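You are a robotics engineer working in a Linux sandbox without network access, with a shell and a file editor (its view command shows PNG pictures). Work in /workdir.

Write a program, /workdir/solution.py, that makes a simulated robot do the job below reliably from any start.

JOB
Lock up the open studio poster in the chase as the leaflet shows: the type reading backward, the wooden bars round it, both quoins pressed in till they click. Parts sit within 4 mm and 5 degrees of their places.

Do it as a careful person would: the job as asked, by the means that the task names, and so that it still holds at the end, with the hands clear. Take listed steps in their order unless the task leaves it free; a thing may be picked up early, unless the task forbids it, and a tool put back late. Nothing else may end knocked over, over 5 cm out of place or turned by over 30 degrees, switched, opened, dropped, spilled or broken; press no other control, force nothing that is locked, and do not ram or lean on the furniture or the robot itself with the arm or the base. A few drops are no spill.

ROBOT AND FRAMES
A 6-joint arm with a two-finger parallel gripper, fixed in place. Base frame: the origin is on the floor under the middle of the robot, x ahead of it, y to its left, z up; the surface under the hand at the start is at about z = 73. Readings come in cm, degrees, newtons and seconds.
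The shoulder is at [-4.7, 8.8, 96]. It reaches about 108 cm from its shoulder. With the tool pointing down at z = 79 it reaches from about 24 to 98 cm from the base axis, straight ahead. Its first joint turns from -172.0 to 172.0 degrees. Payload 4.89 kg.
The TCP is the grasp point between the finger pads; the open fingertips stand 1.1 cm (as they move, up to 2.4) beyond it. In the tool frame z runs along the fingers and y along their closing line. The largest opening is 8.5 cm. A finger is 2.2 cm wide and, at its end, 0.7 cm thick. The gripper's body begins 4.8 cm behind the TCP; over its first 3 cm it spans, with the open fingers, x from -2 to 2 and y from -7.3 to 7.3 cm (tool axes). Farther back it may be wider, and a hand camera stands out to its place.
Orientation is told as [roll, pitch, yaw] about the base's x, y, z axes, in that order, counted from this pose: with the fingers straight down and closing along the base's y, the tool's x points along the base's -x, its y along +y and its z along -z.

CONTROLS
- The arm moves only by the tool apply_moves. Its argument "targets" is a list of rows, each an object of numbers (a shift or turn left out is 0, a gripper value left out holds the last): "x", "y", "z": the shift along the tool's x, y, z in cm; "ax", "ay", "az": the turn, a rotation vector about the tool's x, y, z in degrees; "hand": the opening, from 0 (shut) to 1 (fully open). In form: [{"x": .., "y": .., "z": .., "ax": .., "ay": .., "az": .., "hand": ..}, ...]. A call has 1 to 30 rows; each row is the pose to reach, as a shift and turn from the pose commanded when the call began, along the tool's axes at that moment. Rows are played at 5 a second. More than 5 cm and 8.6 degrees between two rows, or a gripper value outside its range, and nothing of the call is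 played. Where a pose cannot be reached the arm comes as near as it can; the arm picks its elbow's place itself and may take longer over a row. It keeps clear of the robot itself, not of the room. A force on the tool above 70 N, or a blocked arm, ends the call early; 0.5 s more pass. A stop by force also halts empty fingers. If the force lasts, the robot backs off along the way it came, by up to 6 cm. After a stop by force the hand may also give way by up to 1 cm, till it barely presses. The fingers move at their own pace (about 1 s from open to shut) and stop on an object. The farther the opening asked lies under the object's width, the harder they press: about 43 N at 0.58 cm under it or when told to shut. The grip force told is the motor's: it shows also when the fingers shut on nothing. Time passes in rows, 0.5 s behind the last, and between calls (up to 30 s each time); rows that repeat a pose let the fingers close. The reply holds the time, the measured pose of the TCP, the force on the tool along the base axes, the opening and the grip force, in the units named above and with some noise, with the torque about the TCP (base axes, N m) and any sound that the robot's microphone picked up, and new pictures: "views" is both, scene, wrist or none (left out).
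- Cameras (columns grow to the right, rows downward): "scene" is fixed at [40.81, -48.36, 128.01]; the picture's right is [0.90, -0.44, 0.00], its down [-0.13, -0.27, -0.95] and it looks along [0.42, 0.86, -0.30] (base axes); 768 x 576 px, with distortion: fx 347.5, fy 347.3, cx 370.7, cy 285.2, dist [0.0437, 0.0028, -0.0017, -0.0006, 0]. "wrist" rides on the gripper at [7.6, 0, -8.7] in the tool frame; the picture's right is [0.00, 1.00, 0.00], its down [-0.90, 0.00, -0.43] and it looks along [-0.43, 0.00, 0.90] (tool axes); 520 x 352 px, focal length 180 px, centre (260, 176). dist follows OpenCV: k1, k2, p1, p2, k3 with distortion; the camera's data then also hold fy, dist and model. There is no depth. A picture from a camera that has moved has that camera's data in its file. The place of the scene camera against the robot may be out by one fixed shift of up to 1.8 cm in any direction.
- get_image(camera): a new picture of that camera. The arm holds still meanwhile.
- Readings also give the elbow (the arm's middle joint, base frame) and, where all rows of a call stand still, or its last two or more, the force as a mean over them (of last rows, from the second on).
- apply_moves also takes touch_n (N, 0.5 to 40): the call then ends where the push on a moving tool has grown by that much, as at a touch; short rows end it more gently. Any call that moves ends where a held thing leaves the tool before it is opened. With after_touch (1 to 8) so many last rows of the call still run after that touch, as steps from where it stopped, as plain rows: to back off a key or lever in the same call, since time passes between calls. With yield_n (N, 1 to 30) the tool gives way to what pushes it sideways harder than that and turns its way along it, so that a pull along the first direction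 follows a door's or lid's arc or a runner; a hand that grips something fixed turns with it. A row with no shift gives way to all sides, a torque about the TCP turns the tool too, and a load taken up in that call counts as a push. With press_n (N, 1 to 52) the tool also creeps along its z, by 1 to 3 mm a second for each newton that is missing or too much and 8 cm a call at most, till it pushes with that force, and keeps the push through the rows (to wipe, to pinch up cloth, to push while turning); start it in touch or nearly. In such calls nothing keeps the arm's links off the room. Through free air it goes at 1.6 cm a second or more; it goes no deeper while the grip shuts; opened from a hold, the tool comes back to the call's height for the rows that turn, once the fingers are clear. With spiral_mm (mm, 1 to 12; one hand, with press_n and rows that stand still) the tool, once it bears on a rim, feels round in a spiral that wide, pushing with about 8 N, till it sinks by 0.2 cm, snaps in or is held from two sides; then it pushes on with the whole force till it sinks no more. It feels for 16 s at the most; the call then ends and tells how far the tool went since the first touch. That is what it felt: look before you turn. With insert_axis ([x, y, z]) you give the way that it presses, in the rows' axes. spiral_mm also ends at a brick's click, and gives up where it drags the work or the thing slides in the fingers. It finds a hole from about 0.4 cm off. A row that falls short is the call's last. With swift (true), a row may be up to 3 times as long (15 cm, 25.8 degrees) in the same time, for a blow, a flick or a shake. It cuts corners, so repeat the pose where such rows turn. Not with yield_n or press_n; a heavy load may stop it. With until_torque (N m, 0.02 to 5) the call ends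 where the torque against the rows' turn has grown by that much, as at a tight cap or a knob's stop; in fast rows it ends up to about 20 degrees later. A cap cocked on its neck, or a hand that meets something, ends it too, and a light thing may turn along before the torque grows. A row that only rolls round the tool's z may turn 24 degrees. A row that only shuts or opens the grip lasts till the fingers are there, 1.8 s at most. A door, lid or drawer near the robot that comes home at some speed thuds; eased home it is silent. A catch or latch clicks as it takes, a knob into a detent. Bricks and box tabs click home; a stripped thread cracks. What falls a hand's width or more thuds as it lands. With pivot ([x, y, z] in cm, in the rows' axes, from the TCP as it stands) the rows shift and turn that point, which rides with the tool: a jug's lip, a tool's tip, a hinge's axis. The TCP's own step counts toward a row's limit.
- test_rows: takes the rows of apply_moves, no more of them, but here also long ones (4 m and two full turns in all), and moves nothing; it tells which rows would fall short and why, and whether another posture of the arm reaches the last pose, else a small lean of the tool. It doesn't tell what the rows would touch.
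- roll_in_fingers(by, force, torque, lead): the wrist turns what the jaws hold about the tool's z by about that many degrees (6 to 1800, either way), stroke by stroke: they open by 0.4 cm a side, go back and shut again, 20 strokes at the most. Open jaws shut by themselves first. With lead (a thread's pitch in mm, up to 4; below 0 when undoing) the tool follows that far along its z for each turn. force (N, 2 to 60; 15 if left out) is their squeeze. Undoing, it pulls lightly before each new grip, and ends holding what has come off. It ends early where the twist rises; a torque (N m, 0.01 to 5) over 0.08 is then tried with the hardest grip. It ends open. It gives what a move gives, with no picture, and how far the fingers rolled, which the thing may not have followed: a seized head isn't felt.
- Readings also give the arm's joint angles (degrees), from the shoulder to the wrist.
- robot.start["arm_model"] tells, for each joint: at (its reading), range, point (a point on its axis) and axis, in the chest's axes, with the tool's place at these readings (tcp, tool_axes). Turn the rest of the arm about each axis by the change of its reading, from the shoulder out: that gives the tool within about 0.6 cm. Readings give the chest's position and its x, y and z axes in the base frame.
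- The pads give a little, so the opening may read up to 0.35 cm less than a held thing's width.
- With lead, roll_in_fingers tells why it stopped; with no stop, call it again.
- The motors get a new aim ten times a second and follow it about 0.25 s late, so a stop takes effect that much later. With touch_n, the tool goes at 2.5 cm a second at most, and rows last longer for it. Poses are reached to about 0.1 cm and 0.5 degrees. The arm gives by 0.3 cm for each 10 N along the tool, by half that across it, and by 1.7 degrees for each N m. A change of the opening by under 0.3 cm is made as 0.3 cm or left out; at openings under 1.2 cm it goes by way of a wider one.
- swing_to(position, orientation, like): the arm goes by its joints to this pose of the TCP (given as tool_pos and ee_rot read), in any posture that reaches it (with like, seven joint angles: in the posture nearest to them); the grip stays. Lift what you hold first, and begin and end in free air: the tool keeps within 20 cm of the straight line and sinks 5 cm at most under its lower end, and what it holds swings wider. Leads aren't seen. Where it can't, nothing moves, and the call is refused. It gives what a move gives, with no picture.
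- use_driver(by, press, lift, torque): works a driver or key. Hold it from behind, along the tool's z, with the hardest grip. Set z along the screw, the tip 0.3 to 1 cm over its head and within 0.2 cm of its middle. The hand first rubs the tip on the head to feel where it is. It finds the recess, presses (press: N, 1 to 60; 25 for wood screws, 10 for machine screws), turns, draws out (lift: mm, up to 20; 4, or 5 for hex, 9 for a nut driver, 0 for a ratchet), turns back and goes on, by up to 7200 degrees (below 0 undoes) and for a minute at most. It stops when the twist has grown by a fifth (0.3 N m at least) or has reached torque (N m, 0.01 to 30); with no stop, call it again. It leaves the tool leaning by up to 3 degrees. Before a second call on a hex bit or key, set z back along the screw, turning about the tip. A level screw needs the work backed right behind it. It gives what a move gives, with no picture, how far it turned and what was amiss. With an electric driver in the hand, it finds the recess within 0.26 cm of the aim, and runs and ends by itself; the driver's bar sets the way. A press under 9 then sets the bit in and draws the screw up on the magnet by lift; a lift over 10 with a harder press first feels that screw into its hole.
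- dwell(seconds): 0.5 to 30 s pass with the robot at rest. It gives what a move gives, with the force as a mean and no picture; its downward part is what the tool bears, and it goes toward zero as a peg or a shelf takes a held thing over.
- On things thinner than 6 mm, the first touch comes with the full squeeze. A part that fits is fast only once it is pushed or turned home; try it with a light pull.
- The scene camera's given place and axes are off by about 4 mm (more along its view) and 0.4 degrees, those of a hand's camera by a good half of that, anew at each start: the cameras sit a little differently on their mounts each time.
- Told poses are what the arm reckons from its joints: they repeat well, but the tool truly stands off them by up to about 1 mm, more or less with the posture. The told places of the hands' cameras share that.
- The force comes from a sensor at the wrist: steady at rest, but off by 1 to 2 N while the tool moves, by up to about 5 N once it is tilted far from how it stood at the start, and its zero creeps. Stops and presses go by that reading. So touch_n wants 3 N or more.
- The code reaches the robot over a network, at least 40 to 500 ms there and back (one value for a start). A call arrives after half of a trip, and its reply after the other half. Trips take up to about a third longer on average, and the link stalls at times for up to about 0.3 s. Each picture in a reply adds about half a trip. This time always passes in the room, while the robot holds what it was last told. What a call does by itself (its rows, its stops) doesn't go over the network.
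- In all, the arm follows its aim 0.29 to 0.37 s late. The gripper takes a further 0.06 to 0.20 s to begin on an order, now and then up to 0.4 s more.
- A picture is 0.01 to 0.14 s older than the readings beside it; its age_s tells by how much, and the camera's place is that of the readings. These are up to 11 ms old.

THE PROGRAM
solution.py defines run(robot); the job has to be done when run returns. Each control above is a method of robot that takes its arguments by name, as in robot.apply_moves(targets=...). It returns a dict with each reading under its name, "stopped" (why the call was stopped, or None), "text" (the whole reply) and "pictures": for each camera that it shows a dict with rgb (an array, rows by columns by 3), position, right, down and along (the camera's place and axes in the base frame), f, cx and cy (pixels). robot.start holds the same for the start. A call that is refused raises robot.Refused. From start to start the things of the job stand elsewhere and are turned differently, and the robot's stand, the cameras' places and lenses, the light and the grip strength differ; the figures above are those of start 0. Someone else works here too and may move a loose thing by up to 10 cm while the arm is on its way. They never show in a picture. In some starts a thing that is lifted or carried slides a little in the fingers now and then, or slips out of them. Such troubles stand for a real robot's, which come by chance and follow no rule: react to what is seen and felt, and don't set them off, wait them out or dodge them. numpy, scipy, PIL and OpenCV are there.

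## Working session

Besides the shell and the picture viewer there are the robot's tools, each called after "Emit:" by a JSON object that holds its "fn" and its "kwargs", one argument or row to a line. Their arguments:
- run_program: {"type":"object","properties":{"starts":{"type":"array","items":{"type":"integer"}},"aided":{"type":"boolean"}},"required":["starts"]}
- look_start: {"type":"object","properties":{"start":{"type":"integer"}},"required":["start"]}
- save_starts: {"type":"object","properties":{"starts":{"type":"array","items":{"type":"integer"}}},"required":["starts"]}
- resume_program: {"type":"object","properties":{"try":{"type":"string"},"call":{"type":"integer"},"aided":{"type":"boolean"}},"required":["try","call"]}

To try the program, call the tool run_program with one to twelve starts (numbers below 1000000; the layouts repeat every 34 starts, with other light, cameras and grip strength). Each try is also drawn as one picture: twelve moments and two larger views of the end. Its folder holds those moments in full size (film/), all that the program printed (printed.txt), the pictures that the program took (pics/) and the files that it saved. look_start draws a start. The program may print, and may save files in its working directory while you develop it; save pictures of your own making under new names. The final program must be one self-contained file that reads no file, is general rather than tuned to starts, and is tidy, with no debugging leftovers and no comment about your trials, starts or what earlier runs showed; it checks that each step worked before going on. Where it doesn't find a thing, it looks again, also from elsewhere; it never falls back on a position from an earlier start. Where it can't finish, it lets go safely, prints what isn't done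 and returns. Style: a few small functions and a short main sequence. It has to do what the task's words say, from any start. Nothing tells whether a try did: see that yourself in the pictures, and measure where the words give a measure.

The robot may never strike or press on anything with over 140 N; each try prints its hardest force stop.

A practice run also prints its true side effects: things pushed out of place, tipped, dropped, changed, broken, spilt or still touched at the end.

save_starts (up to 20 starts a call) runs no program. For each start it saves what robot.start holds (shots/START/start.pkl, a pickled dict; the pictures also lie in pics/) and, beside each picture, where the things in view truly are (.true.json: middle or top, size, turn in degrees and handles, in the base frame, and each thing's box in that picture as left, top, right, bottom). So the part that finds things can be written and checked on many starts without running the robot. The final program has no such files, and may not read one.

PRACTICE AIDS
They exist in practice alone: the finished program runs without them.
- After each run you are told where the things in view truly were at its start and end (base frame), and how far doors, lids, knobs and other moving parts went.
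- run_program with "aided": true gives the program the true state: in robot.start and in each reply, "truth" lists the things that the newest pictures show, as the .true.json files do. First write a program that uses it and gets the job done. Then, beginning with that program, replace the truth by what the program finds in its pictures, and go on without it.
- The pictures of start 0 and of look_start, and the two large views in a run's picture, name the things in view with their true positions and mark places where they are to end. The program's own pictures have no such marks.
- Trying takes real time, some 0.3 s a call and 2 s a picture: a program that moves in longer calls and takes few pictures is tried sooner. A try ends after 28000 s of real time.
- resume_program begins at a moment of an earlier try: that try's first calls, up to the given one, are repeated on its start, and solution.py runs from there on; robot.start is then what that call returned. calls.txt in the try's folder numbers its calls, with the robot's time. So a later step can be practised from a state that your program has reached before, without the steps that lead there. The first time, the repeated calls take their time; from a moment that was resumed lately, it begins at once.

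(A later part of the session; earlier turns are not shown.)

```bash
cd /workdir; cat src/e_bench.py src/f_handle.py
```

```text
# ---------------------------------------------------------------- the bench

def lattice(box, spacing):
    axes = [np.linspace(low, high, int(np.ceil((high - low) / spacing)) + 1) for low, high in zip(*box)]
    return np.array(list(itertools.product(*axes)))


@functools.cache
def hand_points(opening):
    bulk = [((-10.5, -2.8, 7), (0, 2.8, 13)), ((-4, -5, 7.8), (4, 5, 18)), ((-6, -6, 18), (6, 6, 30))]
    return np.vstack([lattice(box, 1.1) for box in hand_boxes(opening)] + [lattice(box, 2.2) for box in bulk])


def gap(points, parts):
    """The least distance between some points and some parts, counted up to 3 cm."""
    least = 3.0
    for part in parts:
        local = apply(inv(part.T), points[points[:, 2] < apply(part.T, part.shape.corners)[:, 2].max() + 3])
        for low, high in part.shape.solids:
            least = np.linalg.norm(np.maximum(np.maximum(low - local, local - high), 0), axis=1).min(initial=least)
    return least


class Bench:
    """The arm and what is known of the table: the loose parts, the fixed things and the part in the hand."""

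    def __init__(self, robot):
        self.arm, self.mount, self.white = Arm(robot), NOMINAL_MOUNT, None
        self.chase, self.table = None, TABLE_Z
        self.loose, self.fixed, self.leaflet, self.held = [], [], [], None
        self.bare = np.zeros(plan_grid(pose(), 60, 40, 0.5).shape[:2], np.uint8)

    def body(self, hand, opening=OPEN):
        """Points all over the hand and what it holds."""
        points = hand_points(round(opening, 1))
        if self.held:
            points = np.vstack([points, apply(self.held.T, self.held.shape.corners)])
        return apply(hand, points)

    def room(self, hand, opening, but=None):
        """How far the hand at a pose stays from everything; none at all if it cannot be there."""
        points = apply(hand, hand_points(round(opening, 1)))
        if not reachable(hand) or points[:, 2].min() < self.table + 0.1 or gap(points, self.leaflet) < 1.2:
            return 0.0
        return gap(points, [part for part in self.loose + self.fixed if part is not but])

    def lifted(self, hand):
        return raised(hand, max(0.0, self.table + 3.8 - self.body(hand, self.arm.grip)[:, 2].min()))

    def passes(self, way):
        """Whether a way of poses stays within reach and off the leaflet."""
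        hands = [pose(*values) for a, b in zip(way, way[1:]) for values in np.linspace(unwound(a), unwound(b), 16)[1:-1]]
        return all(reachable(hand, 1.5) and gap(self.body(hand), self.leaflet) > 1 for hand in hands)

    def ways(self, first, last):
        """Ways between two poses: straight, then by detours ever nearer the robot."""
        yield [first, last]
        for front, narrowing in ((4, 0), (4, -0.1), (14, 0.3)) if self.leaflet else ():
            places = [(inv(self.chase) @ hand)[:2, 3] for hand in (first, last)]
            shifts = [self.chase @ pose(-narrowing * x, -max(0, y + front), 1) @ inv(self.chase) for x, y in places]
            yield [first, shifts[0] @ first, shifts[1] @ last, last]

    def go(self, goal, grip=None, **options):
        """Travel to a pose, over the parts and in front of the leaflet."""
        ways = list(self.ways(self.lifted(self.arm.aim), self.lifted(goal)))
        way = next(filter(self.passes, ways), ways[-1])
        dbg_if(len(way) > 2, "detour", [w is way for w in ways], self.passes(way))
        stops = [hand for hand in way if min(abs(hand - other).max() for other in (self.arm.aim, goal)) > 0.05]
        if not (all(self.arm.move(hand) for hand in stops) and self.arm.move(goal, grip, **options)):
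            raise Trouble("the arm was held up on its way")

    def picture(self, hand, grip=OPEN):
        self.go(hand, grip, hold=2, views="wrist")
        view = View(self.arm, self.mount)
        if self.white is not None:
            view.white = self.white
            view.maps = colour_maps(view)
        return view

    def viewpoint(self, point, distance, yaw, pitches=(5, -5, -15, -25, -35)):
        """A pose from which the camera looks down at a point, leaning as far as it must."""
        for pitch in pitches:
            hand = pose(*point, yaw, pitch) @ pose(pitch=-8) @ pose(z=distance) @ pose(7.6, 0, -8.7, pitch=8)
            if self.room(hand, OPEN) > 1:
                return hand

    def look(self, hand):
        """Take a picture and bring the knowledge of the loose parts up to date."""
        view = self.picture(hand)
        seen = spot_parts(view, self.table, SHAPES)
        seen = [part for part in seen if np.all(abs(apply(inv(self.chase), part.middle)[:2]) < TABLE_HALF)
                and not any(thing.covers(part.middle) for thing in self.fixed + self.leaflet)]

        def gone(part):
            uv = view.project(apply(part.T, part.shape.corners.mean(0) + np.array([[-0.3], [0], [0.3]]) * part.shape.size * [1, 0, 0]))
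            return sample(view.maps["table"], uv[None]).max() > 0.8
        self.loose = [part for part in self.loose if not (gone(part) or any(part.overlaps(new) for new in seen))] + seen
        uv = view.project(plan_grid(self.chase @ pose(z=-BED), 60, 40, 0.5))
        in_sight = (sample(view.free, uv) > 0.99) & (uv[..., 1] < 250)
        self.bare[in_sight] = sample(cv2.medianBlur(view.maps["table"], 5), uv)[in_sight] > 0.5
        return view, seen

    def survey(self, turn=0):
        """Look over the whole table."""
        for x, y in ((0, -14), (-34, -14), (-34, 4), (-38, 24), (0, 12), (36, 18), (36, 0), (36, -14)):
            for back in (0, 6, 12):
                hand = self.viewpoint(apply(self.chase, [x, y - back, 0]), 27, unpose(self.chase)[3] + 90 - x / 3 + turn)
                if hand is not None:
                    self.look(hand)
                    break
        dbg("survey", len(self.loose), sorted(p.shape.name[-1] if p.shape.letter else p.shape.name[:3] for p in self.loose))


def find_chase(bench):
    """Find the chase, feel the height of its bed and calibrate the camera on it."""
    arm, heading = bench.arm, table_bearing(bench.arm.reply["pictures"]["scene"])
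    for turn, distance in ((0, 60), (-20, 60), (20, 60), (0, 50), (-45, 55), (45, 55)):
        view = bench.picture(bench.viewpoint(apply(pose(*BASE_AXIS, TABLE_Z, heading + turn), [distance, 0, 0]), 36, heading + turn))
        chase, score = spot_chase(view)
        chase, share = fit_chase([view], chase, False)
        if score > 0.5 and share > 0.35:
            break
    else:
        raise Trouble("the chase was not found")
    bench.go(chase @ pose(z=4, yaw=90), 0)
    if not arm.feel(chase @ pose(z=1, yaw=90)):
        raise Trouble("the bed of the chase was not felt")
    chase[2, 3] = arm.hand[2, 3] - tip_length(0)
    views = [bench.picture(bench.viewpoint(apply(chase, [x, y, 0]), distance, unpose(chase)[3] + turn, [pitch]))
             for turn, pitch, x, y, distance in ((-35, 0, -3, 0, 20), (25, 15, 0, 0, 17), (60, 5, 13, -6, 19), (70, 5, -13, 0, 19),
                                                 (110, 5, 13, 0, 19), (120, 5, -13, -6, 19), (160, -10, 0, 0, 20), (215, 15, 3, 0, 17))]
    bench.chase, share = fit_chase(views, chase, True)
    dbg("chase", unpose(bench.chase), share, unpose(inv(NOMINAL_MOUNT) @ views[0].mount))
    if share < 0.4:
        raise Trouble("the chase could not be measured")
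    bench.table, bench.mount, bench.fixed = bench.chase[2, 3] - BED, views[0].mount, [Part(CHASE, bench.chase)]
    bench.white = np.median(hues(sample(views[1].rgb, views[1].project(plan_grid(chase, 6, 4, 1)))), axis=(0, 1))


def find_leaflet(bench):
    for x in (0, -8, 8):
        view = bench.picture(bench.viewpoint(apply(bench.chase, [x, 12, 0]), 30, unpose(bench.chase)[3] + 90, [-8]))
        foot, score = spot_leaflet(view, view.maps, bench.chase)
        dbg("leaflet", unpose(inv(bench.chase) @ foot), float(score))
        if score > 0.6:
            bench.leaflet = [Part(LEAFLET, foot @ pose(roll=-LEAFLET_LEAN))]
            return
    raise Trouble("the leaflet was not found")


# ---------------------------------------------------------------- taking and putting down

class Grasp:
    """A way to take a part: the hand's pose, the width held, the opening to come with, and what it is good for."""

    def __init__(self, hand, width, purpose, cost):
        self.hand, self.width, self.purpose, self.cost = hand, width, purpose, cost
        self.opening = width + 1.2

    def backed(self, distance):
        return self.hand @ pose(z=distance)


def fingers_at(T, width):
    """The hand's pose that has the middle of its fingertips at T."""
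    return T @ pose(z=tip_length(width))


def fitting_grasps(part):
    """The grips in which an upright part can go straight into the chase."""
    shape = part.shape
    if shape is QUOIN:
        width, tips = 3.6, [pose(z=1.68, yaw=90)]
    elif shape is STICK:
        width, tips = 1.6, [pose(x=1.46, z=1.0)]
    else:
        width, tips = shape.size[1], [pose(z=1.2 if shape.letter else 0.6 if shape is REGLET else 1.0)]
    return [Grasp(fingers_at(part.T @ pose(yaw=turn) @ tip, width), width, "fit", 0) for tip in tips for turn in (0, 180)]


def righting_grasps(part):
    """The grip in which tilting the hand stands up a part that lies on its side."""
    up, points = part.T[:3, 2], apply(part.T, part.shape.corners)
    frame = pose(*part.T[:2, 3], points[:, 2].min(), np.degrees(np.arctan2(-up[1], -up[0])))
    width = np.ptp(apply(inv(frame), points)[:, 1])
    return [Grasp(fingers_at(frame @ pose(-1.17, 0, 0.62, pitch=-25), width), width, "right", 0)] if width < 7 else []


def fetching_grasps(part):
    """Grips, also leaning ones, that do to carry a part to a handier spot."""
    points, grasps = apply(part.T, part.shape.corners), []
    level = next(axis for axis in part.T[:3, :3].T if abs(axis[2]) < 0.5)
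    for turn in (0, 90, 180, 270):
        frame = pose(*points.mean(0)[:2], points[:, 2].min(), np.degrees(np.arctan2(level[1], level[0])) + turn)
        local = apply(inv(frame), points)
        frame, (length, width, _) = frame @ pose(*(local.min(0) + local.max(0))[:2] / 2), np.ptp(local, axis=0)
        for slide, pitch, roll in itertools.product((0, -4, 4) if length > 10 else (0,), range(-30, 51, 10), (0, -12, 12)):
            tip = pose(slide - 0.4 * np.sin(np.radians(pitch)), 0, 0.4 + PAD * np.sin(np.radians(abs(pitch))) + width * abs(roll) / 90, 0, pitch, roll)
            if width < 7:
                grasps.append(Grasp(fingers_at(frame @ tip, width), width, "fetch", 10 + abs(pitch) / 10 + abs(slide) + abs(roll) / 2))
    return grasps


def plan_grasp(bench, part, fetch=True):
    """The best grip for which there is reach and room, or None."""
    grasps = (fitting_grasps(part) if part.upright else righting_grasps(part)) + (fetching_grasps(part) if fetch else [])
    for grasp in grasps:
        grasp.cost += abs(wrap(unpose(grasp.hand)[3] - bearing(part.middle))) / 200
    for grasp in sorted(grasps, key=lambda grasp: grasp.cost):
        if reachable(grasp.hand) and reachable(bench.lifted(grasp.hand)) and bench.room(grasp.backed(7), OPEN, part) > 0.3:
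            for grasp.opening, needed in ((grasp.width + 1.4, 0.3), (grasp.width + 0.6, 0.1)):
                if all(bench.room(grasp.backed(d), grasp.opening, part) > needed for d in (0, 1.5, 3)):
                    return grasp


def approach(bench, shape):
    """Hover over a part of this shape till a picture from there confirms it. Returns the part and its grasp."""
    surveys = iter((25, -25, 0))
    for _ in range(10):
        plans = [(part, plan_grasp(bench, part)) for part in bench.loose if part.shape is shape]
        plans = [plan for plan in plans if plan[1]]
        if not plans:
            turn = next(surveys, None)
            if turn is None:
                break
            bench.survey(turn)
            continue
        part, grasp = min(plans, key=lambda plan: plan[1].cost + np.linalg.norm(plan[1].hand[:3, 3] - bench.arm.aim[:3, 3]) / 10)
        _, seen = bench.look(grasp.backed(7))
        bench.loose = [other for other in bench.loose if other is not part]
        for part in (part for part in seen if part.shape is shape):
            fresh = plan_grasp(bench, part)
            if fresh and abs(fresh.hand - grasp.hand)[:3, 3].max() < 1.5 and abs(fresh.hand - grasp.hand)[:3, :3].max() < 0.2:
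                return part, fresh
        dbg("not confirmed", shape.name, [(p.shape.name, *unpose(inv(bench.chase) @ p.T)[[0, 1, 3, 5]].round(1).tolist()) for p in seen if np.linalg.norm(p.middle - grasp.hand[:3, 3]) < 15])
    raise Trouble(f"no {shape.name} was found within reach")


def grab(bench, part, grasp):
    """Close the fingers on a part and lift it."""
    arm = bench.arm
    dbg("grab", part.shape.name, grasp.purpose, unpose(inv(bench.chase) @ grasp.hand), truth_error(part))
    if not (arm.move(grasp.backed(2.6), grasp.opening, hold=3) and arm.move(grasp.hand, step=0.4, hold=1, touch_n=6)):
        arm.move(grasp.backed(3))
        raise Trouble(f"the fingers met something on their way to the {part.shape.name}")
    arm.set_grip(grasp.width - 0.7)
    bench.loose.remove(part)
    if not -0.45 < arm.opening - grasp.width < 0.2:
        dbg("opening", arm.opening)
        arm.set_grip(grasp.opening)
        raise Trouble(f"the fingers missed the {part.shape.name}")
    bench.held, bench.width = Part(part.shape, inv(grasp.hand) @ part.T), grasp.width
    if not arm.move(bench.lifted(grasp.hand), step=1.5):
        raise Trouble(f"the {part.shape.name} did not come up")


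def check_hold(bench, hand):
    """Carry the held part to a pose and see there how it now sits in the fingers."""
    held, tips = bench.held, pose(z=0.4 - tip_length(bench.width))
    view = bench.picture(hand, None)

    def fit(x, z, pitch, freedom):
        part = Part(held.shape, None)
        share = fit_part(view, part, lambda v: view.hand @ tips @ pose(x + v[0], v[3], z + freedom * v[1], v[4], pitch + freedom * v[2])
                         @ inv(tips) @ held.T, [0.5, 0.3, 4, 0.03, 0.2], (8, 4, 2, 2))
        return share - 0.06 * freedom, inv(view.hand) @ part.T
    fits = [fit(0, 0, 0, 0)] + [fit(*start, 1) for start in ((0, 0, 0), (-0.6, 0, 0), (0.6, 0, 0), (0, 0, -12), (0, 0, 12), (0, -0.5, 0))]
    share, T = max(fits, key=lambda fit: fit[0])
    dbg("hold", [round(float(f[0]), 2) for f in fits[:2]], share, (unpose(inv(tips) @ T @ inv(held.T) @ tips))[:5], (unpose(inv(tips) @ fits[1][1] @ inv(held.T) @ tips))[[0, 2, 4]], bench.arm.opening)
    if share < 0.4 or bench.arm.opening < bench.width - 0.5:
        raise Trouble(f"the {held.shape.name} is no longer in the fingers")
    held.T = T if abs(T - held.T).max() > 0.2 else (T + held.T) / 2


def release(bench):
    """Open the fingers a little and rise. Returns the part as it was let go."""
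    arm, part = bench.arm, Part(bench.held.shape, bench.arm.aim @ bench.held.T)
    arm.set_grip(bench.width + 0.5)
    bench.held = None
    arm.move(arm.aim @ pose(z=2.5), step=1)
    return part


def free_spots(bench, shape):
    """Points on the table with bare table all round, the handiest first."""
    grid = plan_grid(bench.chase @ pose(z=-BED), 60, 40, 0.5)
    room = cv2.distanceTransform(bench.bare, cv2.DIST_L2, 3) / 2
    handy = (abs(np.linalg.norm(grid[..., :2] - BASE_AXIS, axis=2) - 63) < 17) & (room > 3)
    handy[1::2], handy[:, 1::2] = False, False
    cost = np.linalg.norm(grid[handy] - bench.arm.aim[:3, 3], axis=1) - 8 * np.minimum(room[handy], shape.size[0] / 2 + 4)
    return grid[handy][np.argsort(cost)][::3]


def on_bare_table(bench, part):
    cells = apply(inv(bench.chase), apply(part.T, lattice(part.shape.boxes[0] + [[-1, -1, 0], [1, 1, 0]], 1)))[:, :2]
    return sample(bench.bare, ((cells + [60, 40]) * 2)[None]).min() > 0


def set_aside(bench, righting):
    """Put the held part on the table, stood up if asked, where the grip that it needs next has room."""
    arm, held = bench.arm, bench.held
    attitude = unpose(arm.aim @ held.T)[4:] * (not righting)
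    lying = resting(held.shape, *90 * np.round(attitude[::-1] / 90))
    for spot, turn in itertools.product(free_spots(bench, held.shape)[:80], range(0, 360, 30)):
        part = Part(held.shape, pose(*spot, unpose(bench.chase)[3] + turn) @ lying)
        hand = part.T @ inv(held.T)
        hand = hand @ pose(z=-tip_length(bench.width)) @ pose(pitch=-max(0, unpose(hand)[4] - 60)) @ pose(z=tip_length(bench.width))
        hand = raised(hand, bench.table + 0.12 - bench.body(hand, bench.width)[:, 2].min())
        if (abs(wrap(unpose(hand)[3] - bearing(spot))) < 130 and on_bare_table(bench, part)
                and min(bench.room(hand, bench.width + 1), bench.room(bench.lifted(hand), OPEN)) > 0.6 and plan_grasp(bench, part, False)):
            break
    else:
        raise Trouble(f"there is no room to put the {held.shape.name} down")
    dbg("aside", unpose(inv(bench.chase) @ hand))
    bench.go(bench.lifted(hand))
    arm.move(raised(hand, 1), step=1.5)
    arm.feel(hand, step=0.25)
    release(bench)
    bench.loose.append(part)


def recover(bench):
    """After a mishap, get the hand empty and see where things now lie."""
    arm = bench.arm
    if bench.held:
        arm.move(arm.aim, hold=2)
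        if arm.opening > bench.width - 0.5:
            set_aside(bench, False)
        bench.held = None
    arm.move(bench.lifted(arm.aim))
    hand = bench.viewpoint(np.r_[arm.aim[:2, 3], bench.table], 22, unpose(arm.aim)[3])
    if hand is not None:
        bench.look(hand)


def take(bench, shape):
    """Get a part into the hand, in the grip that puts it into the chase."""
    for _ in range(5):
        part, grasp = approach(bench, shape)
        grab(bench, part, grasp)
        if grasp.purpose == "fit":
            return
        set_aside(bench, grasp.purpose == "right")
    raise Trouble(f"the {shape.name} could not be brought into a fitting grip")


def lay(bench, place):
    """Lower the held part to a place in the chase, as far as the fingers have room, and let go."""
    arm, shape = bench.arm, bench.held.shape
    places = [bench.chase @ place @ pose(yaw=turn) for turn in ((0, 180) if shape.symmetric else (0,))]
    target = min(places, key=lambda T: abs(wrap(unpose(T @ inv(bench.held.T))[3] - unpose(bench.chase)[3] - 80)))
    check_hold(bench, raised(target @ inv(bench.held.T), 3.4))
    hand = target @ inv(bench.held.T)
    drop = next((h for h in np.arange(0.03, 2, 0.03) if bench.room(raised(hand, h), bench.width + 0.5) > 0.08), 2)
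    arm.move(raised(hand, 2.4), hold=1)
    for x, y in ((0, 0), (0, -0.1), (0, 0.1), (0.07, -0.05), (-0.07, 0.05), (-0.07, -0.05), (0.07, 0.05), (0, -0.2), (0, 0.2)):
        nudged = bench.chase @ pose(x, y) @ inv(bench.chase) @ hand
        if x or y:
            arm.move(raised(nudged, arm.hand[2, 3] - hand[2, 3] + 0.5), hold=1)
        blocked = arm.feel(raised(nudged, drop), step=0.15) and arm.hand[2, 3] - hand[2, 3] > max(0.7, drop + 0.1)
        dbg("lay", float(drop), blocked, unpose(inv(target) @ arm.hand @ bench.held.T), arm.reply["force"])
        if not blocked:
            break
    else:
        raise Trouble(f"the {shape.name} does not go into its place")
    release(bench)
    part = Part(shape, target)
    bench.fixed.append(part)
    return part


def push(bench, x, y, heading, travel, height, opening):
    """Push with the narrow sides of the fingers along a heading in the chase, so far and up to the point (x, y)."""
    end = fingers_at(bench.chase @ pose(x, y, height, heading) @ pose(x=-PAD), opening)
    start, arm = end @ pose(x=-travel), bench.arm
    bench.go(raised(start, 2.9 - height), opening, hold=2)
    if arm.feel(start, step=0.4):
        raise Trouble("the fingers found no room to push")
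    met = arm.feel(end, force=9, step=0.2)
    dbg("push", x, y, heading, met, unpose(inv(end) @ arm.hand)[:3], arm.reply["force"])
    arm.move(arm.aim @ pose(x=-0.4), hold=1)
```

```bash
cd /workdir; cat src/g_main.py dev/shim.py; cat dev/rep.py dev/calls.py dev/pic.py dev/replay.py dev/ov.py
```

```text
# ---------------------------------------------------------------- the job

LINE, SHIFT, PLAY = 20.8, 0.2, 0.12
TOP_BAR_Y, UPPER_Y, REGLET_Y, LOWER_Y, BOTTOM_BAR_Y = HALF_Y - np.array([1.0, 4.5, 7.6, 10.7, 14.2])


def put_in(bench, shape, x, y, yaw=0):
    for _ in range(5):
        try:
            take(bench, shape)
            part = lay(bench, pose(x, y, 0, yaw))
            view = bench.picture(raised(bench.arm.aim, 3), OPEN)
            target = part.T
            share = fit_lying(view, part)
            dbg("laid", share, wrap(unpose(inv(bench.chase) @ part.T)[[0, 1, 3]] - unpose(inv(bench.chase) @ target)[[0, 1, 3]]), truth_error(part))
            dbg_keep("laid", view, shape, target)
            part.T = target
            return part
        except Trouble as trouble:
            dbg("TROUBLE", trouble, bench.arm.reply["stopped"])
            recover(bench)
    raise Trouble(f"the {shape.name} could not be put in")


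def set_top_bar(bench):
    put_in(bench, BAR, SHIFT, TOP_BAR_Y - PLAY)


def set_line(bench, shapes, y):
    x, parts = SHIFT - (LINE + PLAY * (len(shapes) - 1)) / 2, []
    for shape in shapes:
        parts.append(put_in(bench, shape, x + shape.size[0] / 2, y - PLAY))
        x += shape.size[0] + PLAY
    for side, heading in ((-1, 0), (1, 180)):
        push(bench, SHIFT + side * LINE / 2, y - PLAY, heading, 0.9, WALL_TOP + 0.12, 1.5)
    x = SHIFT - LINE / 2
    for part in parts:
        part.T = bench.chase @ pose(x + part.shape.size[0] / 2, y)
        x += part.shape.size[0]


def set_upper_line(bench):
    set_line(bench, UPPER_LINE, UPPER_Y - PLAY)


def set_reglet(bench):
    reglet = put_in(bench, REGLET, SHIFT, REGLET_Y - 2)
    push(bench, 0, REGLET_Y - 0.6 + 0.05, 90, 2.8, 0.25, OPEN)
    reglet.T = bench.chase @ pose(SHIFT, REGLET_Y)
    for part in bench.fixed[1:-1]:
        part.T = bench.chase @ pose(y=PLAY) @ inv(bench.chase) @ part.T


def set_lower_line(bench):
    set_line(bench, LOWER_LINE, LOWER_Y)


def set_bottom_bar(bench):
    bar = put_in(bench, BAR, SHIFT, BOTTOM_BAR_Y - 0.29)
    push(bench, 0, BOTTOM_BAR_Y - 1 + 0.05, 90, 0.9, WALL_TOP + 0.1, OPEN)
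    bar.T = bench.chase @ pose(SHIFT, BOTTOM_BAR_Y)


def set_sticks(bench):
    put_in(bench, STICK, -(HALF_X + LINE / 2 - SHIFT) / 2, 0, 90)
    for y in (UPPER_Y, LOWER_Y):
        push(bench, 1.6 + LINE - HALF_X - 0.05, y, 180, 0.9, WALL_TOP + 0.1, 4.4)
    for part in bench.fixed[1:-1]:
        part.T = bench.chase @ pose(x=1.6 + LINE / 2 - HALF_X - SHIFT) @ inv(bench.chase) @ part.T
    put_in(bench, STICK, HALF_X - 0.95, 0, 90)


def press_quoin(bench, quoin):
    arm, top = bench.arm, fingers_at(quoin.T @ pose(z=2.2), 0)
    top = pose(*top[:3, 3], unpose(bench.chase)[3] + 90)
    bench.go(raised(top, 1.8), 0, hold=3)
    arm.feel(raised(top, -0.3))
    dbg("top", unpose(inv(top) @ arm.hand), arm.reply["force"])
    while not arm.reply.get("heard") and arm.reply["force"][2] < 55 and arm.aim[2, 3] > top[2, 3] - 3:
        arm.move(raised(arm.aim, -0.25), hold=2)
    dbg("press", unpose(inv(top) @ arm.hand)[:3], arm.reply["force"], arm.reply.get("heard"))
    arm.move(raised(top, 3))


def set_quoins(bench):
    for x in (-6, 6):
        press_quoin(bench, put_in(bench, QUOIN, x, (BOTTOM_BAR_Y - 1 - HALF_Y) / 2))


STEPS = [find_chase, find_leaflet, Bench.survey, set_top_bar, set_upper_line, set_reglet, set_lower_line, set_bottom_bar, set_sticks,
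         set_quoins]


def run(robot):
    bench = Bench(robot)
    for step in dbg_steps(bench, STEPS):
        step(bench)
    bench.picture(bench.viewpoint(apply(bench.chase, [0, -4, 0]), 21, unpose(bench.chase)[3] + 90))


# ================= DEV SHIM
import pickle as _pk, time as _tm, traceback as _tb
class _Log:
    def __init__(s, r):
        s._r = r; s.start = r.start; s.Refused = r.Refused; s.log = [("start", {}, r.start)]
    def __getattr__(s, name):
        def call(**kw):
            o = getattr(s._r, name)(**kw); s.log.append((name, kw, o)); return o
        return call
def dbg(*a):
    with np.printoptions(suppress=True, linewidth=200):
        print(f"[{len(_L.log)-1}]", *[np.round(x, 2) if isinstance(x, (np.ndarray, float)) else x for x in a], file=_OUT, flush=True)
_run = run
def run(robot):
    global _L, _OUT
    _OUT = open('dbg.txt', 'w')
    _L = _Log(robot); t = _tm.process_time()
    try:
        _run(_L)
    except Exception:
        print(_tb.format_exc()[-500:]); _OUT.write(_tb.format_exc())
    finally:
        _pk.dump([(n, k, {a: b for a, b in o.items()}) for n, k, o in _L.log], open("log.pkl", "wb"))
        _OUT.close(); print("cpu", round(_tm.process_time() - t))
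def truth_error(part):
    tr = _L.log[-1][2].get("truth") or []
    if not tr: return ""
    t = min(tr, key=lambda t: np.hypot(*(np.array(t["centre"][:2]) - part.middle[:2])))
    d = np.array(t["centre"][:2]) - part.middle[:2]
    if np.hypot(*d) > 2: return ""
    return "T(%.2f %.2f %.1f tilt %s z %.1f)" % (*d, wrap(t["yaw"] - unpose(part.T)[3], 180 if part.shape.symmetric else 360), t["tilt"], t["foot_top_z"][0])
_ALL = SHAPES + [CHASE, LEAFLET]
_KEPT = []
def dbg_keep(tag, view, shape, T):
    _KEPT.append((tag, len(_L.log) - 1, _ALL.index(shape), np.array(T)))
    _pk.dump(_KEPT, open("kept.pkl", "wb"))
def dbg_steps(bench, steps):
    first = 0
    if _RESUME:
        first, st = _RESUME
        for k, v in st.items():
            setattr(bench, k, [Part(_ALL[i], np.array(T)) for i, T in v] if k in ("loose", "fixed", "leaflet") else v)
        bench.arm.grip = bench.arm.opening
    for i, step in list(enumerate(steps))[first:]:
        st = {k: [(_ALL.index(p.shape), p.T) for p in v] if k in ("loose", "fixed", "leaflet") else v for k, v in vars(bench).items() if k != "arm"}
        _pk.dump((i, st), open(f"state{i}.pkl", "wb"))
        dbg("STEP", i, step.__name__)
        yield step
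_RESUME = None
def dbg_if(c, *a):
    if c: dbg(*a)
from off import *
import re
for run in sys.argv[1:]:
    L=log(run); print('==',run,len(L),'calls')
    last=''
    for l in open(run+'/dbg.txt'):
        w=l.split()
        if len(w)<2: continue
        if w[1]=='grab': last=' '.join(w[2:4])
        nums=[float(x) for x in re.findall(r'-?\d+\.\d*',l)]
        show=w[1] in('TROUBLE','not','survey','top','press','chase','FINAL','NOTE') or not l.startswith('[') or 'False\n' in l and w[1]=='detour'
        if w[1]=='hold': show=nums[2]<0.45 or max(abs(nums[3]),abs(nums[5]))>0.15 or abs(nums[7])>2
        if w[1]=='lay': show=w[3]=='True' or nums[0]>1.45
        if w[1]=='laid': show=nums[0]<0.35 or max(abs(nums[1]),abs(nums[2]))>0.15 or abs(nums[3])>1.5
        if w[1]=='push': show='True' in l
        if show: print(l.rstrip()[:150], '<'+last+'>' if w[1] in('hold','lay','laid') else '')
    for i,(n,k,o) in enumerate(L):
        if o.get('heard') and o['heard']!='snap': print('  heard',i,o['heard'])
        if 'out of reach' in o['text']: print('  reach',i)
from off import *
L=log(sys.argv[1]); a,b=int(sys.argv[2]),int(sys.argv[3])
for i in range(a,min(b+1,len(L))):
    n,k,o=L[i]; print(i,o['time_s'],len(k.get('targets',[])),{x:y for x,y in k.items() if x!='targets'},o['tool_pos'],o['ee_rot'],'F',o['force'],'w',o['gripper_width'],o['grasp_force'],o['stopped'] or '',[l for l in o['text'].split('\n') if 'sound' in l or 'hear' in l])
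from off import *
from PIL import Image
L=log(sys.argv[1]); cols=int(sys.argv[2]); sc=float(sys.argv[3]); ims=[]
for i in map(int,sys.argv[4:]):
    while 'wrist' not in L[i][2].get('pictures',{}): i-=1
    im=cv2.resize(L[i][2]['pictures']['wrist']['rgb'],None,fx=sc,fy=sc,interpolation=cv2.INTER_CUBIC); cv2.putText(im,str(i),(3,15),0,.5,(255,255,0)); ims.append(im)
while len(ims)%cols: ims.append(0*ims[0])
Image.fromarray(np.vstack([np.hstack(ims[i:i+cols]) for i in range(0,len(ims),cols)])).save('/tmp/m.png')
from off import *
import os,tempfile
class Fake:
    class Refused(Exception): pass
    def __init__(s,L): s.L=L; s.i=0; s.start=L[0][2]
    def __getattr__(s,n):
        def f(**k): s.i+=1; return s.L[s.i][2]
        return f
def replay(run,hooks):
    g={}; exec(compile(open(run+'/solution.py').read(),'sol','exec'),g)
    L=log(run); r=Fake(L); d=os.getcwd(); os.chdir(tempfile.mkdtemp())
    for name,h in hooks.items():
        def w(*a,_o=g[name],_h=h,**k): _h(g,r,*a); return _o(*a,**k)
        g[name]=w
    g['_pk']=types.SimpleNamespace(dump=lambda *a:None)
    g['run'](r); os.chdir(d); return g,L
def events(run):
    """grab / hold events of a run, cached"""
    f=run+'/events.pkl'
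    if not os.path.exists(f):
        ev=[]
        def grab(g,r,b,part,grasp): ev.append(('grab',r.i,part.shape.name,part.T.copy(),b.mount,b.white,b.chase))
        def hold(g,r,b,hand):
            i=r.i+1
            while i<len(r.L)-1 and 'wrist' not in r.L[i][2].get('pictures',{}): i+=1
            ev.append(('hold',i,b.held.shape.name,b.held.T.copy(),b.mount,b.white,b.chase))
        replay(run,{'grab':grab,'check_hold':hold}); pickle.dump(ev,open(f,'wb'))
    return pickle.load(open(f,'rb'))
from replay import *
from PIL import Image
globals().update(lib('a_models.py','b_arm.py','c_vision.py','d_parts.py')); G=globals()
run=os.path.abspath(sys.argv[1]); L=log(run); S={s.name:s for s in SHAPES}; ims=[]
for tag,i,name,T,mount,white,chase in events(run):
    if not any(k in name for k in sys.argv[2].split(',')): continue
    v=View(FakeArm(G,L[i][2]),mount); v.white=white; s=S[name]
    if tag=='hold': T=v.hand@T
    pts,found,normal,n=find_edges(v,contrast(v,s.colour),s,T,3,True)
    uv=v.project(apply(T,pts)); c=v.project(apply(T,[0,0,1])); r=48 if s.size[0]<10 else 144; k=384/(2*r)
    im=cv2.resize(cv2.getRectSubPix(v.rgb,(2*r,2*r),(float(c[0]),float(c[1]))),None,fx=k,fy=k,interpolation=cv2.INTER_CUBIC).clip(0,255).astype(np.uint8)
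    for a,b in zip(uv,found):
        f=lambda p:tuple(((p-c+r)*k-.5).round().astype(int)); cv2.circle(im,f(a),1,(0,255,0),-1); cv2.line(im,f(a),f(a+(b-a)*3),(255,0,255))
    cv2.putText(im,f'{tag} {i} {len(pts)}/{n}',(3,15),0,.5,(255,255,0)); ims.append(im)
while len(ims)%4: ims.append(0*ims[0])
Image.fromarray(np.vstack([np.hstack(ims[i:i+4]) for i in range(0,len(ims),4)])).save('/tmp/m.png')
```

```bash
cd /workdir; cat dev/off.py; python dev/rep.py runs/012_start3 runs/012_start4 runs/012_start5 runs/012_start11 2>&1 | cut -c1-200; ls runs/012_start3; nproc
```

```text
import pickle,glob,sys,types,numpy as np,cv2
def lib(*files):
    g={}
    exec(compile("".join(open('/workdir/src/'+f).read() for f in files),'lib','exec'),g); return g
class FakeArm:
    def __init__(s,g,reply): s.reply=reply; s.hand=g['pose'](*reply['tool_pos'],*reply['ee_rot'][::-1]); s.opening=reply['gripper_width']
def runs(pat): return sorted(glob.glob('/workdir/runs/'+pat))
def log(run): return pickle.load(open(run+'/log.pkl','rb'))
== runs/012_start3 508 calls
[13] chase [ 49.88  49.14  73.56 -45.07  -0.     0.  ] 0.65 [ 0.07 -0.07 -0.25  0.16 -0.41 -0.05] 
[22] survey 19 ['D', 'E', 'I', 'I', 'O', 'O', 'P', 'S', 'T', 'U', 'fur', 'fur', 'quo', 'quo', 'r', 'r', 'reg', 'sid', 'sid'] 
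[39] hold [0.71, 0.78] 0.78 [ 0.07 -0.01 -0.21  0.05  1.98] [ 0.07 -0.21  1.98] 5.0 <star fit>
[52] survey 17 ['D', 'E', 'I', 'N', 'O', 'O', 'P', 'S', 'T', 'U', 'fur', 'quo', 'quo', 'r', 'reg', 'sid', 'sid'] 
[164] hold [0.84, 0.86] 0.86 [ 0.12 -0.01 -0.34 -0.03  0.07] [ 0.12 -0.34  0.07] 5.0 <letter I>
[166] lay 0.21 True [-0.01  0.04  1.94  0.04  0.17  0.2 ] [-0.5, -0.1, -1.1] <letter I>
[168] lay 0.21 True [ 0.05 -0.05  0.73  0.04 -0.23 -0.1 ] [-1.2, -0.2, 0.8] <letter I>
[170] lay 0.21 True [ 0.01  0.07  1.19  0.04 -0.23 -0.1 ] [-0.9, -0.9, -0.4] <letter I>
[172] lay 0.21 True [ 0.02 -0.01  0.72  0.04  0.17  0.2 ] [-0.6, 0.2, 0.2] <letter I>
[174] lay 0.21 True [-0.06  0.01  0.77  0.04  0.17  0.2 ] [-0.7, 0.4, -0.9] <letter I>
[176] lay 0.21 True [-0.09  0.02  0.71  0.04 -0.23 -0.1 ] [-0.6, 0.0, -0.1] <letter I>
[237] not confirmed furniture bar [('furniture bar', 29.6, 9.5, 86.5, 0.0), ('side stick', 37.6, 2.7, 103.5, 0.0)] 
[281] TROUBLE the fingers missed the side stick None 
[289] hold [0.69, 0.73] 0.73 [-0.02  0.03  0.7   0.07 -3.82] [-0.02  0.7  -3.82] 1.59 <side stick>
[291] lay 1.86 True [-0.05  0.02  2.11  0.13 -0.02  0.1 ] [-0.4, 0.1, 0.4] <side stick>
[293] lay 1.86 True [-0.22 -0.02  2.1   0.13 -0.02  0.1 ] [-0.8, -0.5, -0.5] <side stick>
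[295] lay 1.86 True [ 0.03 -0.01  2.11  0.13 -0.02  0.1 ] [-0.5, -0.3, -0.4] <side stick>
[297] lay 1.86 True [-0.1  -0.04  2.1   0.13 -0.02  0.1 ] [-0.7, 0.2, -0.3] <side stick>
[299] lay 1.86 True [ 0.07  0.08  2.11  0.13 -0.02  0.1 ] [-1.4, -0.1, 0.2] <side stick>
[301] lay 1.86 True [-0.06  0.04  2.09  0.13 -0.02  0.1 ] [-1.2, -1.0, -0.2] <side stick>
[303] lay 1.86 True [ 0.02 -0.02  2.13 -0.35  0.18 -0.29] [-0.8, 0.3, -0.2] <side stick>
[305] lay 1.86 True [-0.22  0.01  2.1   0.03 -0.02  0.  ] [-0.7, -0.1, 0.2] <side stick>
[307] lay 1.86 True [ 0.24 -0.02  2.3   0.03 -0.02  0.  ] [-1.8, -0.7, -1.0] <side stick>
[307] TROUBLE the side stick does not go into its place stopped in row 4: the force on the tool changed by as much as was asked; the commanded pose no 
[328] not confirmed quoin [('quoin', 8.4, -15.3, 117.0, 90.0)] 
[352] top [ 0.06 -0.    0.2   0.07 -0.1   0.2 ] [-1.1, -0.1, -0.2] 
[356] press [0.02 0.   0.07] [-4.9, -3.7, 21.2] snap 
[358] not confirmed quoin [] 
[366] survey 1 ['quo'] 
[367] not confirmed quoin [] 
[375] survey 1 ['quo'] 
[376] not confirmed quoin [] 
[384] survey 1 ['quo'] 
[385] not confirmed quoin [] 
[385] TROUBLE no quoin was found within reach None 
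[388] not confirmed quoin [] 
[396] survey 1 ['quo'] 
[397] not confirmed quoin [] 
[405] survey 1 ['quo'] 
[406] not confirmed quoin [] 
[414] survey 1 ['quo'] 
[415] not confirmed quoin [] 
[415] TROUBLE no quoin was found within reach None 
[418] not confirmed quoin [] 
[426] survey 1 ['quo'] 
[427] not confirmed quoin [] 
[435] survey 1 ['quo'] 
[436] not confirmed quoin [] 
[444] survey 1 ['quo'] 
[445] not confirmed quoin [] 
[445] TROUBLE no quoin was found within reach None 
[448] not confirmed quoin [] 
[456] survey 1 ['quo'] 
[457] not confirmed quoin [] 
[465] survey 1 ['quo'] 
[466] not confirmed quoin [] 
[474] survey 1 ['quo'] 
[475] not confirmed quoin [] 
[475] TROUBLE no quoin was found within reach None 
[478] not confirmed quoin [] 
[486] survey 1 ['quo'] 
[487] not confirmed quoin [] 
[495] survey 1 ['quo'] 
[496] not confirmed quoin [] 
[504] survey 1 ['quo'] 
[505] not confirmed quoin [] 
[505] TROUBLE no quoin was found within reach None 
Traceback (most recent call last): 
  File "solution.py", line 1063, in run 
  File "solution.py", line 1041, in run 
  File "solution.py", line 1031, in set_quoins 
    press_quoin(bench, put_in(bench, QUOIN, x, (BOTTOM_BAR_Y - 1 - HALF_Y) / 2)) 
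  File "solution.py", line 966, in put_in 
    raise Trouble(f"the {shape.name} could not be put in") 
<run_path>.Trouble: the quoin could not be put in 
== runs/012_start4 367 calls
[13] chase [ 56.97  49.15  73.57 -45.05  -0.     0.  ] 0.68 [ 0.01  0.11 -0.15  0.02  0.03 -0.02] 
[22] survey 19 ['D', 'E', 'I', 'N', 'O', 'O', 'P', 'S', 'T', 'U', 'fur', 'fur', 'quo', 'quo', 'r', 'r', 'reg', 'sid', 'sid'] 
[158] lay 0.39 True [ 0.02 -0.05  1.46  0.29 -0.1  -0.  ] [-0.2, 0.1, 0.3] <letter O>
[171] lay 0.54 True [-0.02  0.02  1.11 -0.12 -0.1  -0.1 ] [0.2, 0.5, 1.2] <letter I>
[195] lay 0.51 True [ 0.01  0.1   1.47  0.14 -0.15  0.2 ] [-0.3, 0.0, 0.5] <letter D>
[206] hold [0.56, 0.66] 0.66 [-0.02  0.04 -0.37  0.3  -0.28] [-0.02 -0.37 -0.28] 5.0 <letter U>
[217] hold [0.8, 0.89] 0.89 [-0.07  0.01 -0.27  0.15 -0.94] [-0.07 -0.27 -0.94] 5.0 <letter T>
[228] hold [0.75, 0.85] 0.85 [ 0.03  0.   -0.23  0.18 -0.2 ] [ 0.03 -0.23 -0.2 ] 5.0 <letter S>
[306] not confirmed quoin [] 
[307] not confirmed quoin [] 
[315] survey 2 ['quo', 'quo'] 
[316] not confirmed quoin [] 
[317] not confirmed quoin [] 
[325] survey 2 ['quo', 'quo'] 
[326] not confirmed quoin [] 
[327] not confirmed quoin [] 
[335] survey 2 ['quo', 'quo'] 
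[336] not confirmed quoin [] 
[336] TROUBLE no quoin was found within reach None 
[343] TROUBLE the fingers missed the quoin None 
[350] TROUBLE the fingers missed the quoin None 
[357] TROUBLE the fingers missed the quoin None 
[364] TROUBLE the fingers missed the quoin None 
Traceback (most recent call last): 
  File "solution.py", line 1063, in run 
  File "solution.py", line 1041, in run 
  File "solution.py", line 1031, in set_quoins 
    press_quoin(bench, put_in(bench, QUOIN, x, (BOTTOM_BAR_Y - 1 - HALF_Y) / 2)) 
  File "solution.py", line 966, in put_in 
    raise Trouble(f"the {shape.name} could not be put in") 
<run_path>.Trouble: the quoin could not be put in 
== runs/012_start5 391 calls
[13] chase [ 53.43  45.61  73.59 -45.06  -0.     0.  ] 0.64 [-0.09  0.23  0.3  -0.14 -0.16 -0.01] 
[22] survey 19 ['D', 'E', 'I', 'N', 'O', 'O', 'P', 'S', 'T', 'U', 'fur', 'fur', 'quo', 'quo', 'r', 'r', 'reg', 'sid', 'sid'] 
[39] hold [0.7, 0.8] 0.82 [ 0.09  0.01 -0.24  0.04  0.87] [ 0.09 -0.23  0.86] 5.0 <star fit>
[147] lay 0.54 True [-0.01  0.03  1.45 -0.1   0.1   0.2 ] [0.0, -1.1, 0.9] <letter I>
[274] hold [0.97, 0.94] 0.97 [-0.19 -0.01  0.   -0.35  0.  ] [ -0.21  -0.11 -20.41] 3.6 <quoin fit>
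[281] top [ 0.04 -0.01  0.19  0.16  0.1  -0.1 ] [-0.2, 0.4, 1.7] 
[285] press [ 0.   -0.02  0.06] [-4.4, -3.6, 22.3] snap 
[291] TROUBLE the fingers missed the quoin None 
[298] TROUBLE the fingers missed the quoin None 
[301] not confirmed quoin [] 
[309] survey 1 ['quo'] 
[310] not confirmed quoin [] 
[318] survey 1 ['quo'] 
[319] not confirmed quoin [] 
[327] survey 1 ['quo'] 
[328] not confirmed quoin [] 
[328] TROUBLE no quoin was found within reach None 
[331] not confirmed quoin [] 
[339] survey 1 ['quo'] 
[340] not confirmed quoin [] 
[348] survey 1 ['quo'] 
[349] not confirmed quoin [] 
[357] survey 1 ['quo'] 
[358] not confirmed quoin [] 
[358] TROUBLE no quoin was found within reach None 
[361] not confirmed quoin [] 
[369] survey 1 ['quo'] 
[370] not confirmed quoin [] 
[378] survey 1 ['quo'] 
[379] not confirmed quoin [] 
[387] survey 1 ['quo'] 
[388] not confirmed quoin [] 
[388] TROUBLE no quoin was found within reach None 
Traceback (most recent call last): 
  File "solution.py", line 1063, in run 
  File "solution.py", line 1041, in run 
  File "solution.py", line 1031, in set_quoins 
    press_quoin(bench, put_in(bench, QUOIN, x, (BOTTOM_BAR_Y - 1 - HALF_Y) / 2)) 
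  File "solution.py", line 966, in put_in 
    raise Trouble(f"the {shape.name} could not be put in") 
<run_path>.Trouble: the quoin could not be put in 
== runs/012_start11 436 calls
[13] chase [ 60.44  45.62  73.56 -45.    -0.     0.  ] 0.69 [-0.09  0.06 -0.12 -0.02 -0.16 -0.26] 
[22] survey 19 ['D', 'E', 'I', 'N', 'O', 'O', 'P', 'S', 'T', 'U', 'fur', 'fur', 'quo', 'quo', 'r', 'r', 'reg', 'sid', 'sid'] 
[144] TROUBLE the arm was held up on its way stopped in row 10: the held thing left the tool; the commanded pose is now the measured one 
[166] lay 0.54 True [ 0.01 -0.04  1.02  0.06 -0.   -0.2 ] [0.4, 0.4, 0.5] <letter I>
[168] lay 0.54 True [-0.02  0.04  1.04  0.06 -0.   -0.2 ] [0.5, 0.0, 1.0] <letter I>
[170] lay 0.54 True [ 0.05 -0.14  1.46  0.06  0.1  -0.2 ] [0.1, 0.0, 0.0] <letter I>
[172] lay 0.54 True [-0.08  0.01  1.01  0.06 -0.2   0.4 ] [0.2, 0.2, 0.2] <letter I>
[174] lay 0.54 True [ 0.05 -0.05  1.15  0.06 -0.2   0.4 ] [0.8, 0.4, 0.8] <letter I>
[176] lay 0.54 True [ 0.11  0.03  1.04  0.06  0.1  -0.3 ] [0.4, 0.3, 0.8] <letter I>
[178] lay 0.54 True [-0.06 -0.04  1.02  0.06  0.1  -0.2 ] [0.1, -0.1, 0.1] <letter I>
[183] laid 0.71 [-0.01 -0.22  0.78] T(0.08 0.01 0.2 tilt 0 z 73.6) <letter I>
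[200] hold [0.65, 0.68] 0.68 [ 0.07  0.05 -0.18  0.29  0.3 ] [ 0.07 -0.18  0.3 ] 5.0 <letter U>
[313] not confirmed quoin [('quoin', 18.3, -15.7, -72.5, 90.0)] 
[337] top [ 0.04  0.02  0.2   0.2  -0.    0.  ] [0.7, 0.4, 0.5] 
[340] press [0.02 0.01 0.07] [-3.9, -2.4, 14.9] snap 
[342] not confirmed quoin [('quoin', 45.5, -1.9, 67.3, 90.0)] 
[370] hold [0.9, 0.94] 0.94 [ -0.12  -0.    -0.09   0.07 -21.26] [ -0.12  -0.09 -21.26] 3.6 <quoin fit>
[372] lay 0.27 True [-0.05 -0.13  0.87 -0.13  0.25 -0.36] [0.5, 1.6, -0.1] <quoin fit>
[374] lay 0.27 True [ 0.04  0.12  0.93 -0.04 -0.03  0.24] [0.8, 1.7, 0.3] <quoin fit>
[376] lay 0.27 True [-0.   -0.14  0.84 -0.04 -0.03  0.24] [0.7, 1.6, 0.0] <quoin fit>
[378] lay 0.27 True [-0.06  0.05  1.19 -0.03  0.25 -0.36] [0.1, 1.8, -0.2] <quoin fit>
[380] lay 0.27 True [ 0.05 -0.04  0.86 -0.04 -0.03  0.04] [0.6, 1.6, 0.2] <quoin fit>
[382] lay 0.27 True [ 0.01 -0.01  0.86 -0.04 -0.03  0.04] [0.4, 1.4, 0.5] <quoin fit>
[384] lay 0.27 True [-0.08 -0.04  1.18 -0.04 -0.03  0.04] [0.3, 1.9, 0.0] <quoin fit>
[386] lay 0.27 True [-0.02  0.16  0.93 -0.04 -0.03  0.04] [0.0, 2.0, 0.6] <quoin fit>
[388] lay 0.27 True [ 0.03 -0.21  0.77 -0.04 -0.03  0.04] [0.3, 2.0, 0.6] <quoin fit>
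[388] TROUBLE the quoin does not go into its place stopped in row 7: the force on the tool changed by as much as was asked; the commanded pose now lie 
[403] hold [0.9, 0.91] 0.94 [ -0.04  -0.    -0.2    0.14 -23.22] [ 0.04 -0.2  -0.17] 3.6 <quoin fit>
[405] lay 0.18 True [-0.06 -0.04  0.77  0.18 -0.14 -0.22] [0.8, 1.6, 0.3] <quoin fit>
[407] lay 0.18 True [ 0.03  0.13  0.85  0.12 -0.05  0.28] [0.8, 1.7, 0.2] <quoin fit>
[409] lay 0.18 True [-0.03 -0.14  0.73 -0.32  0.31  0.18] [0.5, 2.0, 0.5] <quoin fit>
[411] lay 0.18 True [-0.05  0.07  1.09 -0.32  0.31  0.18] [0.1, 2.0, 0.0] <quoin fit>
[413] lay 0.18 True [ 0.05 -0.07  0.74  0.1   0.13 -0.32] [0.6, 1.9, 0.4] <quoin fit>
[415] lay 0.18 True [ 0.05  0.04  0.77  0.22 -0.05  0.18] [0.8, 1.3, -0.1] <quoin fit>
[420] laid 0.6 [-0.01 -0.42 -0.32] <quoin fit>
[422] top [-0.03  0.02  0.72 -0.2  -0.4  -0.1 ] [0.3, 0.3, 0.9] 
[433] press [ 0.31 -0.    0.58] [-7.9, 2.0, 55.9] None 
calls.txt
dbg.txt
film
film.png
kept.pkl
log.pkl
pics
printed.txt
solution.py
state0.pkl
state1.pkl
state2.pkl
state3.pkl
state4.pkl
state5.pkl
state6.pkl
state7.pkl
state8.pkl
state9.pkl
2
```

```bash
cd /workdir; python dev/pic.py runs/012_start3 3 1 358 361 364 367 370 373
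```

```text
(no output)
```

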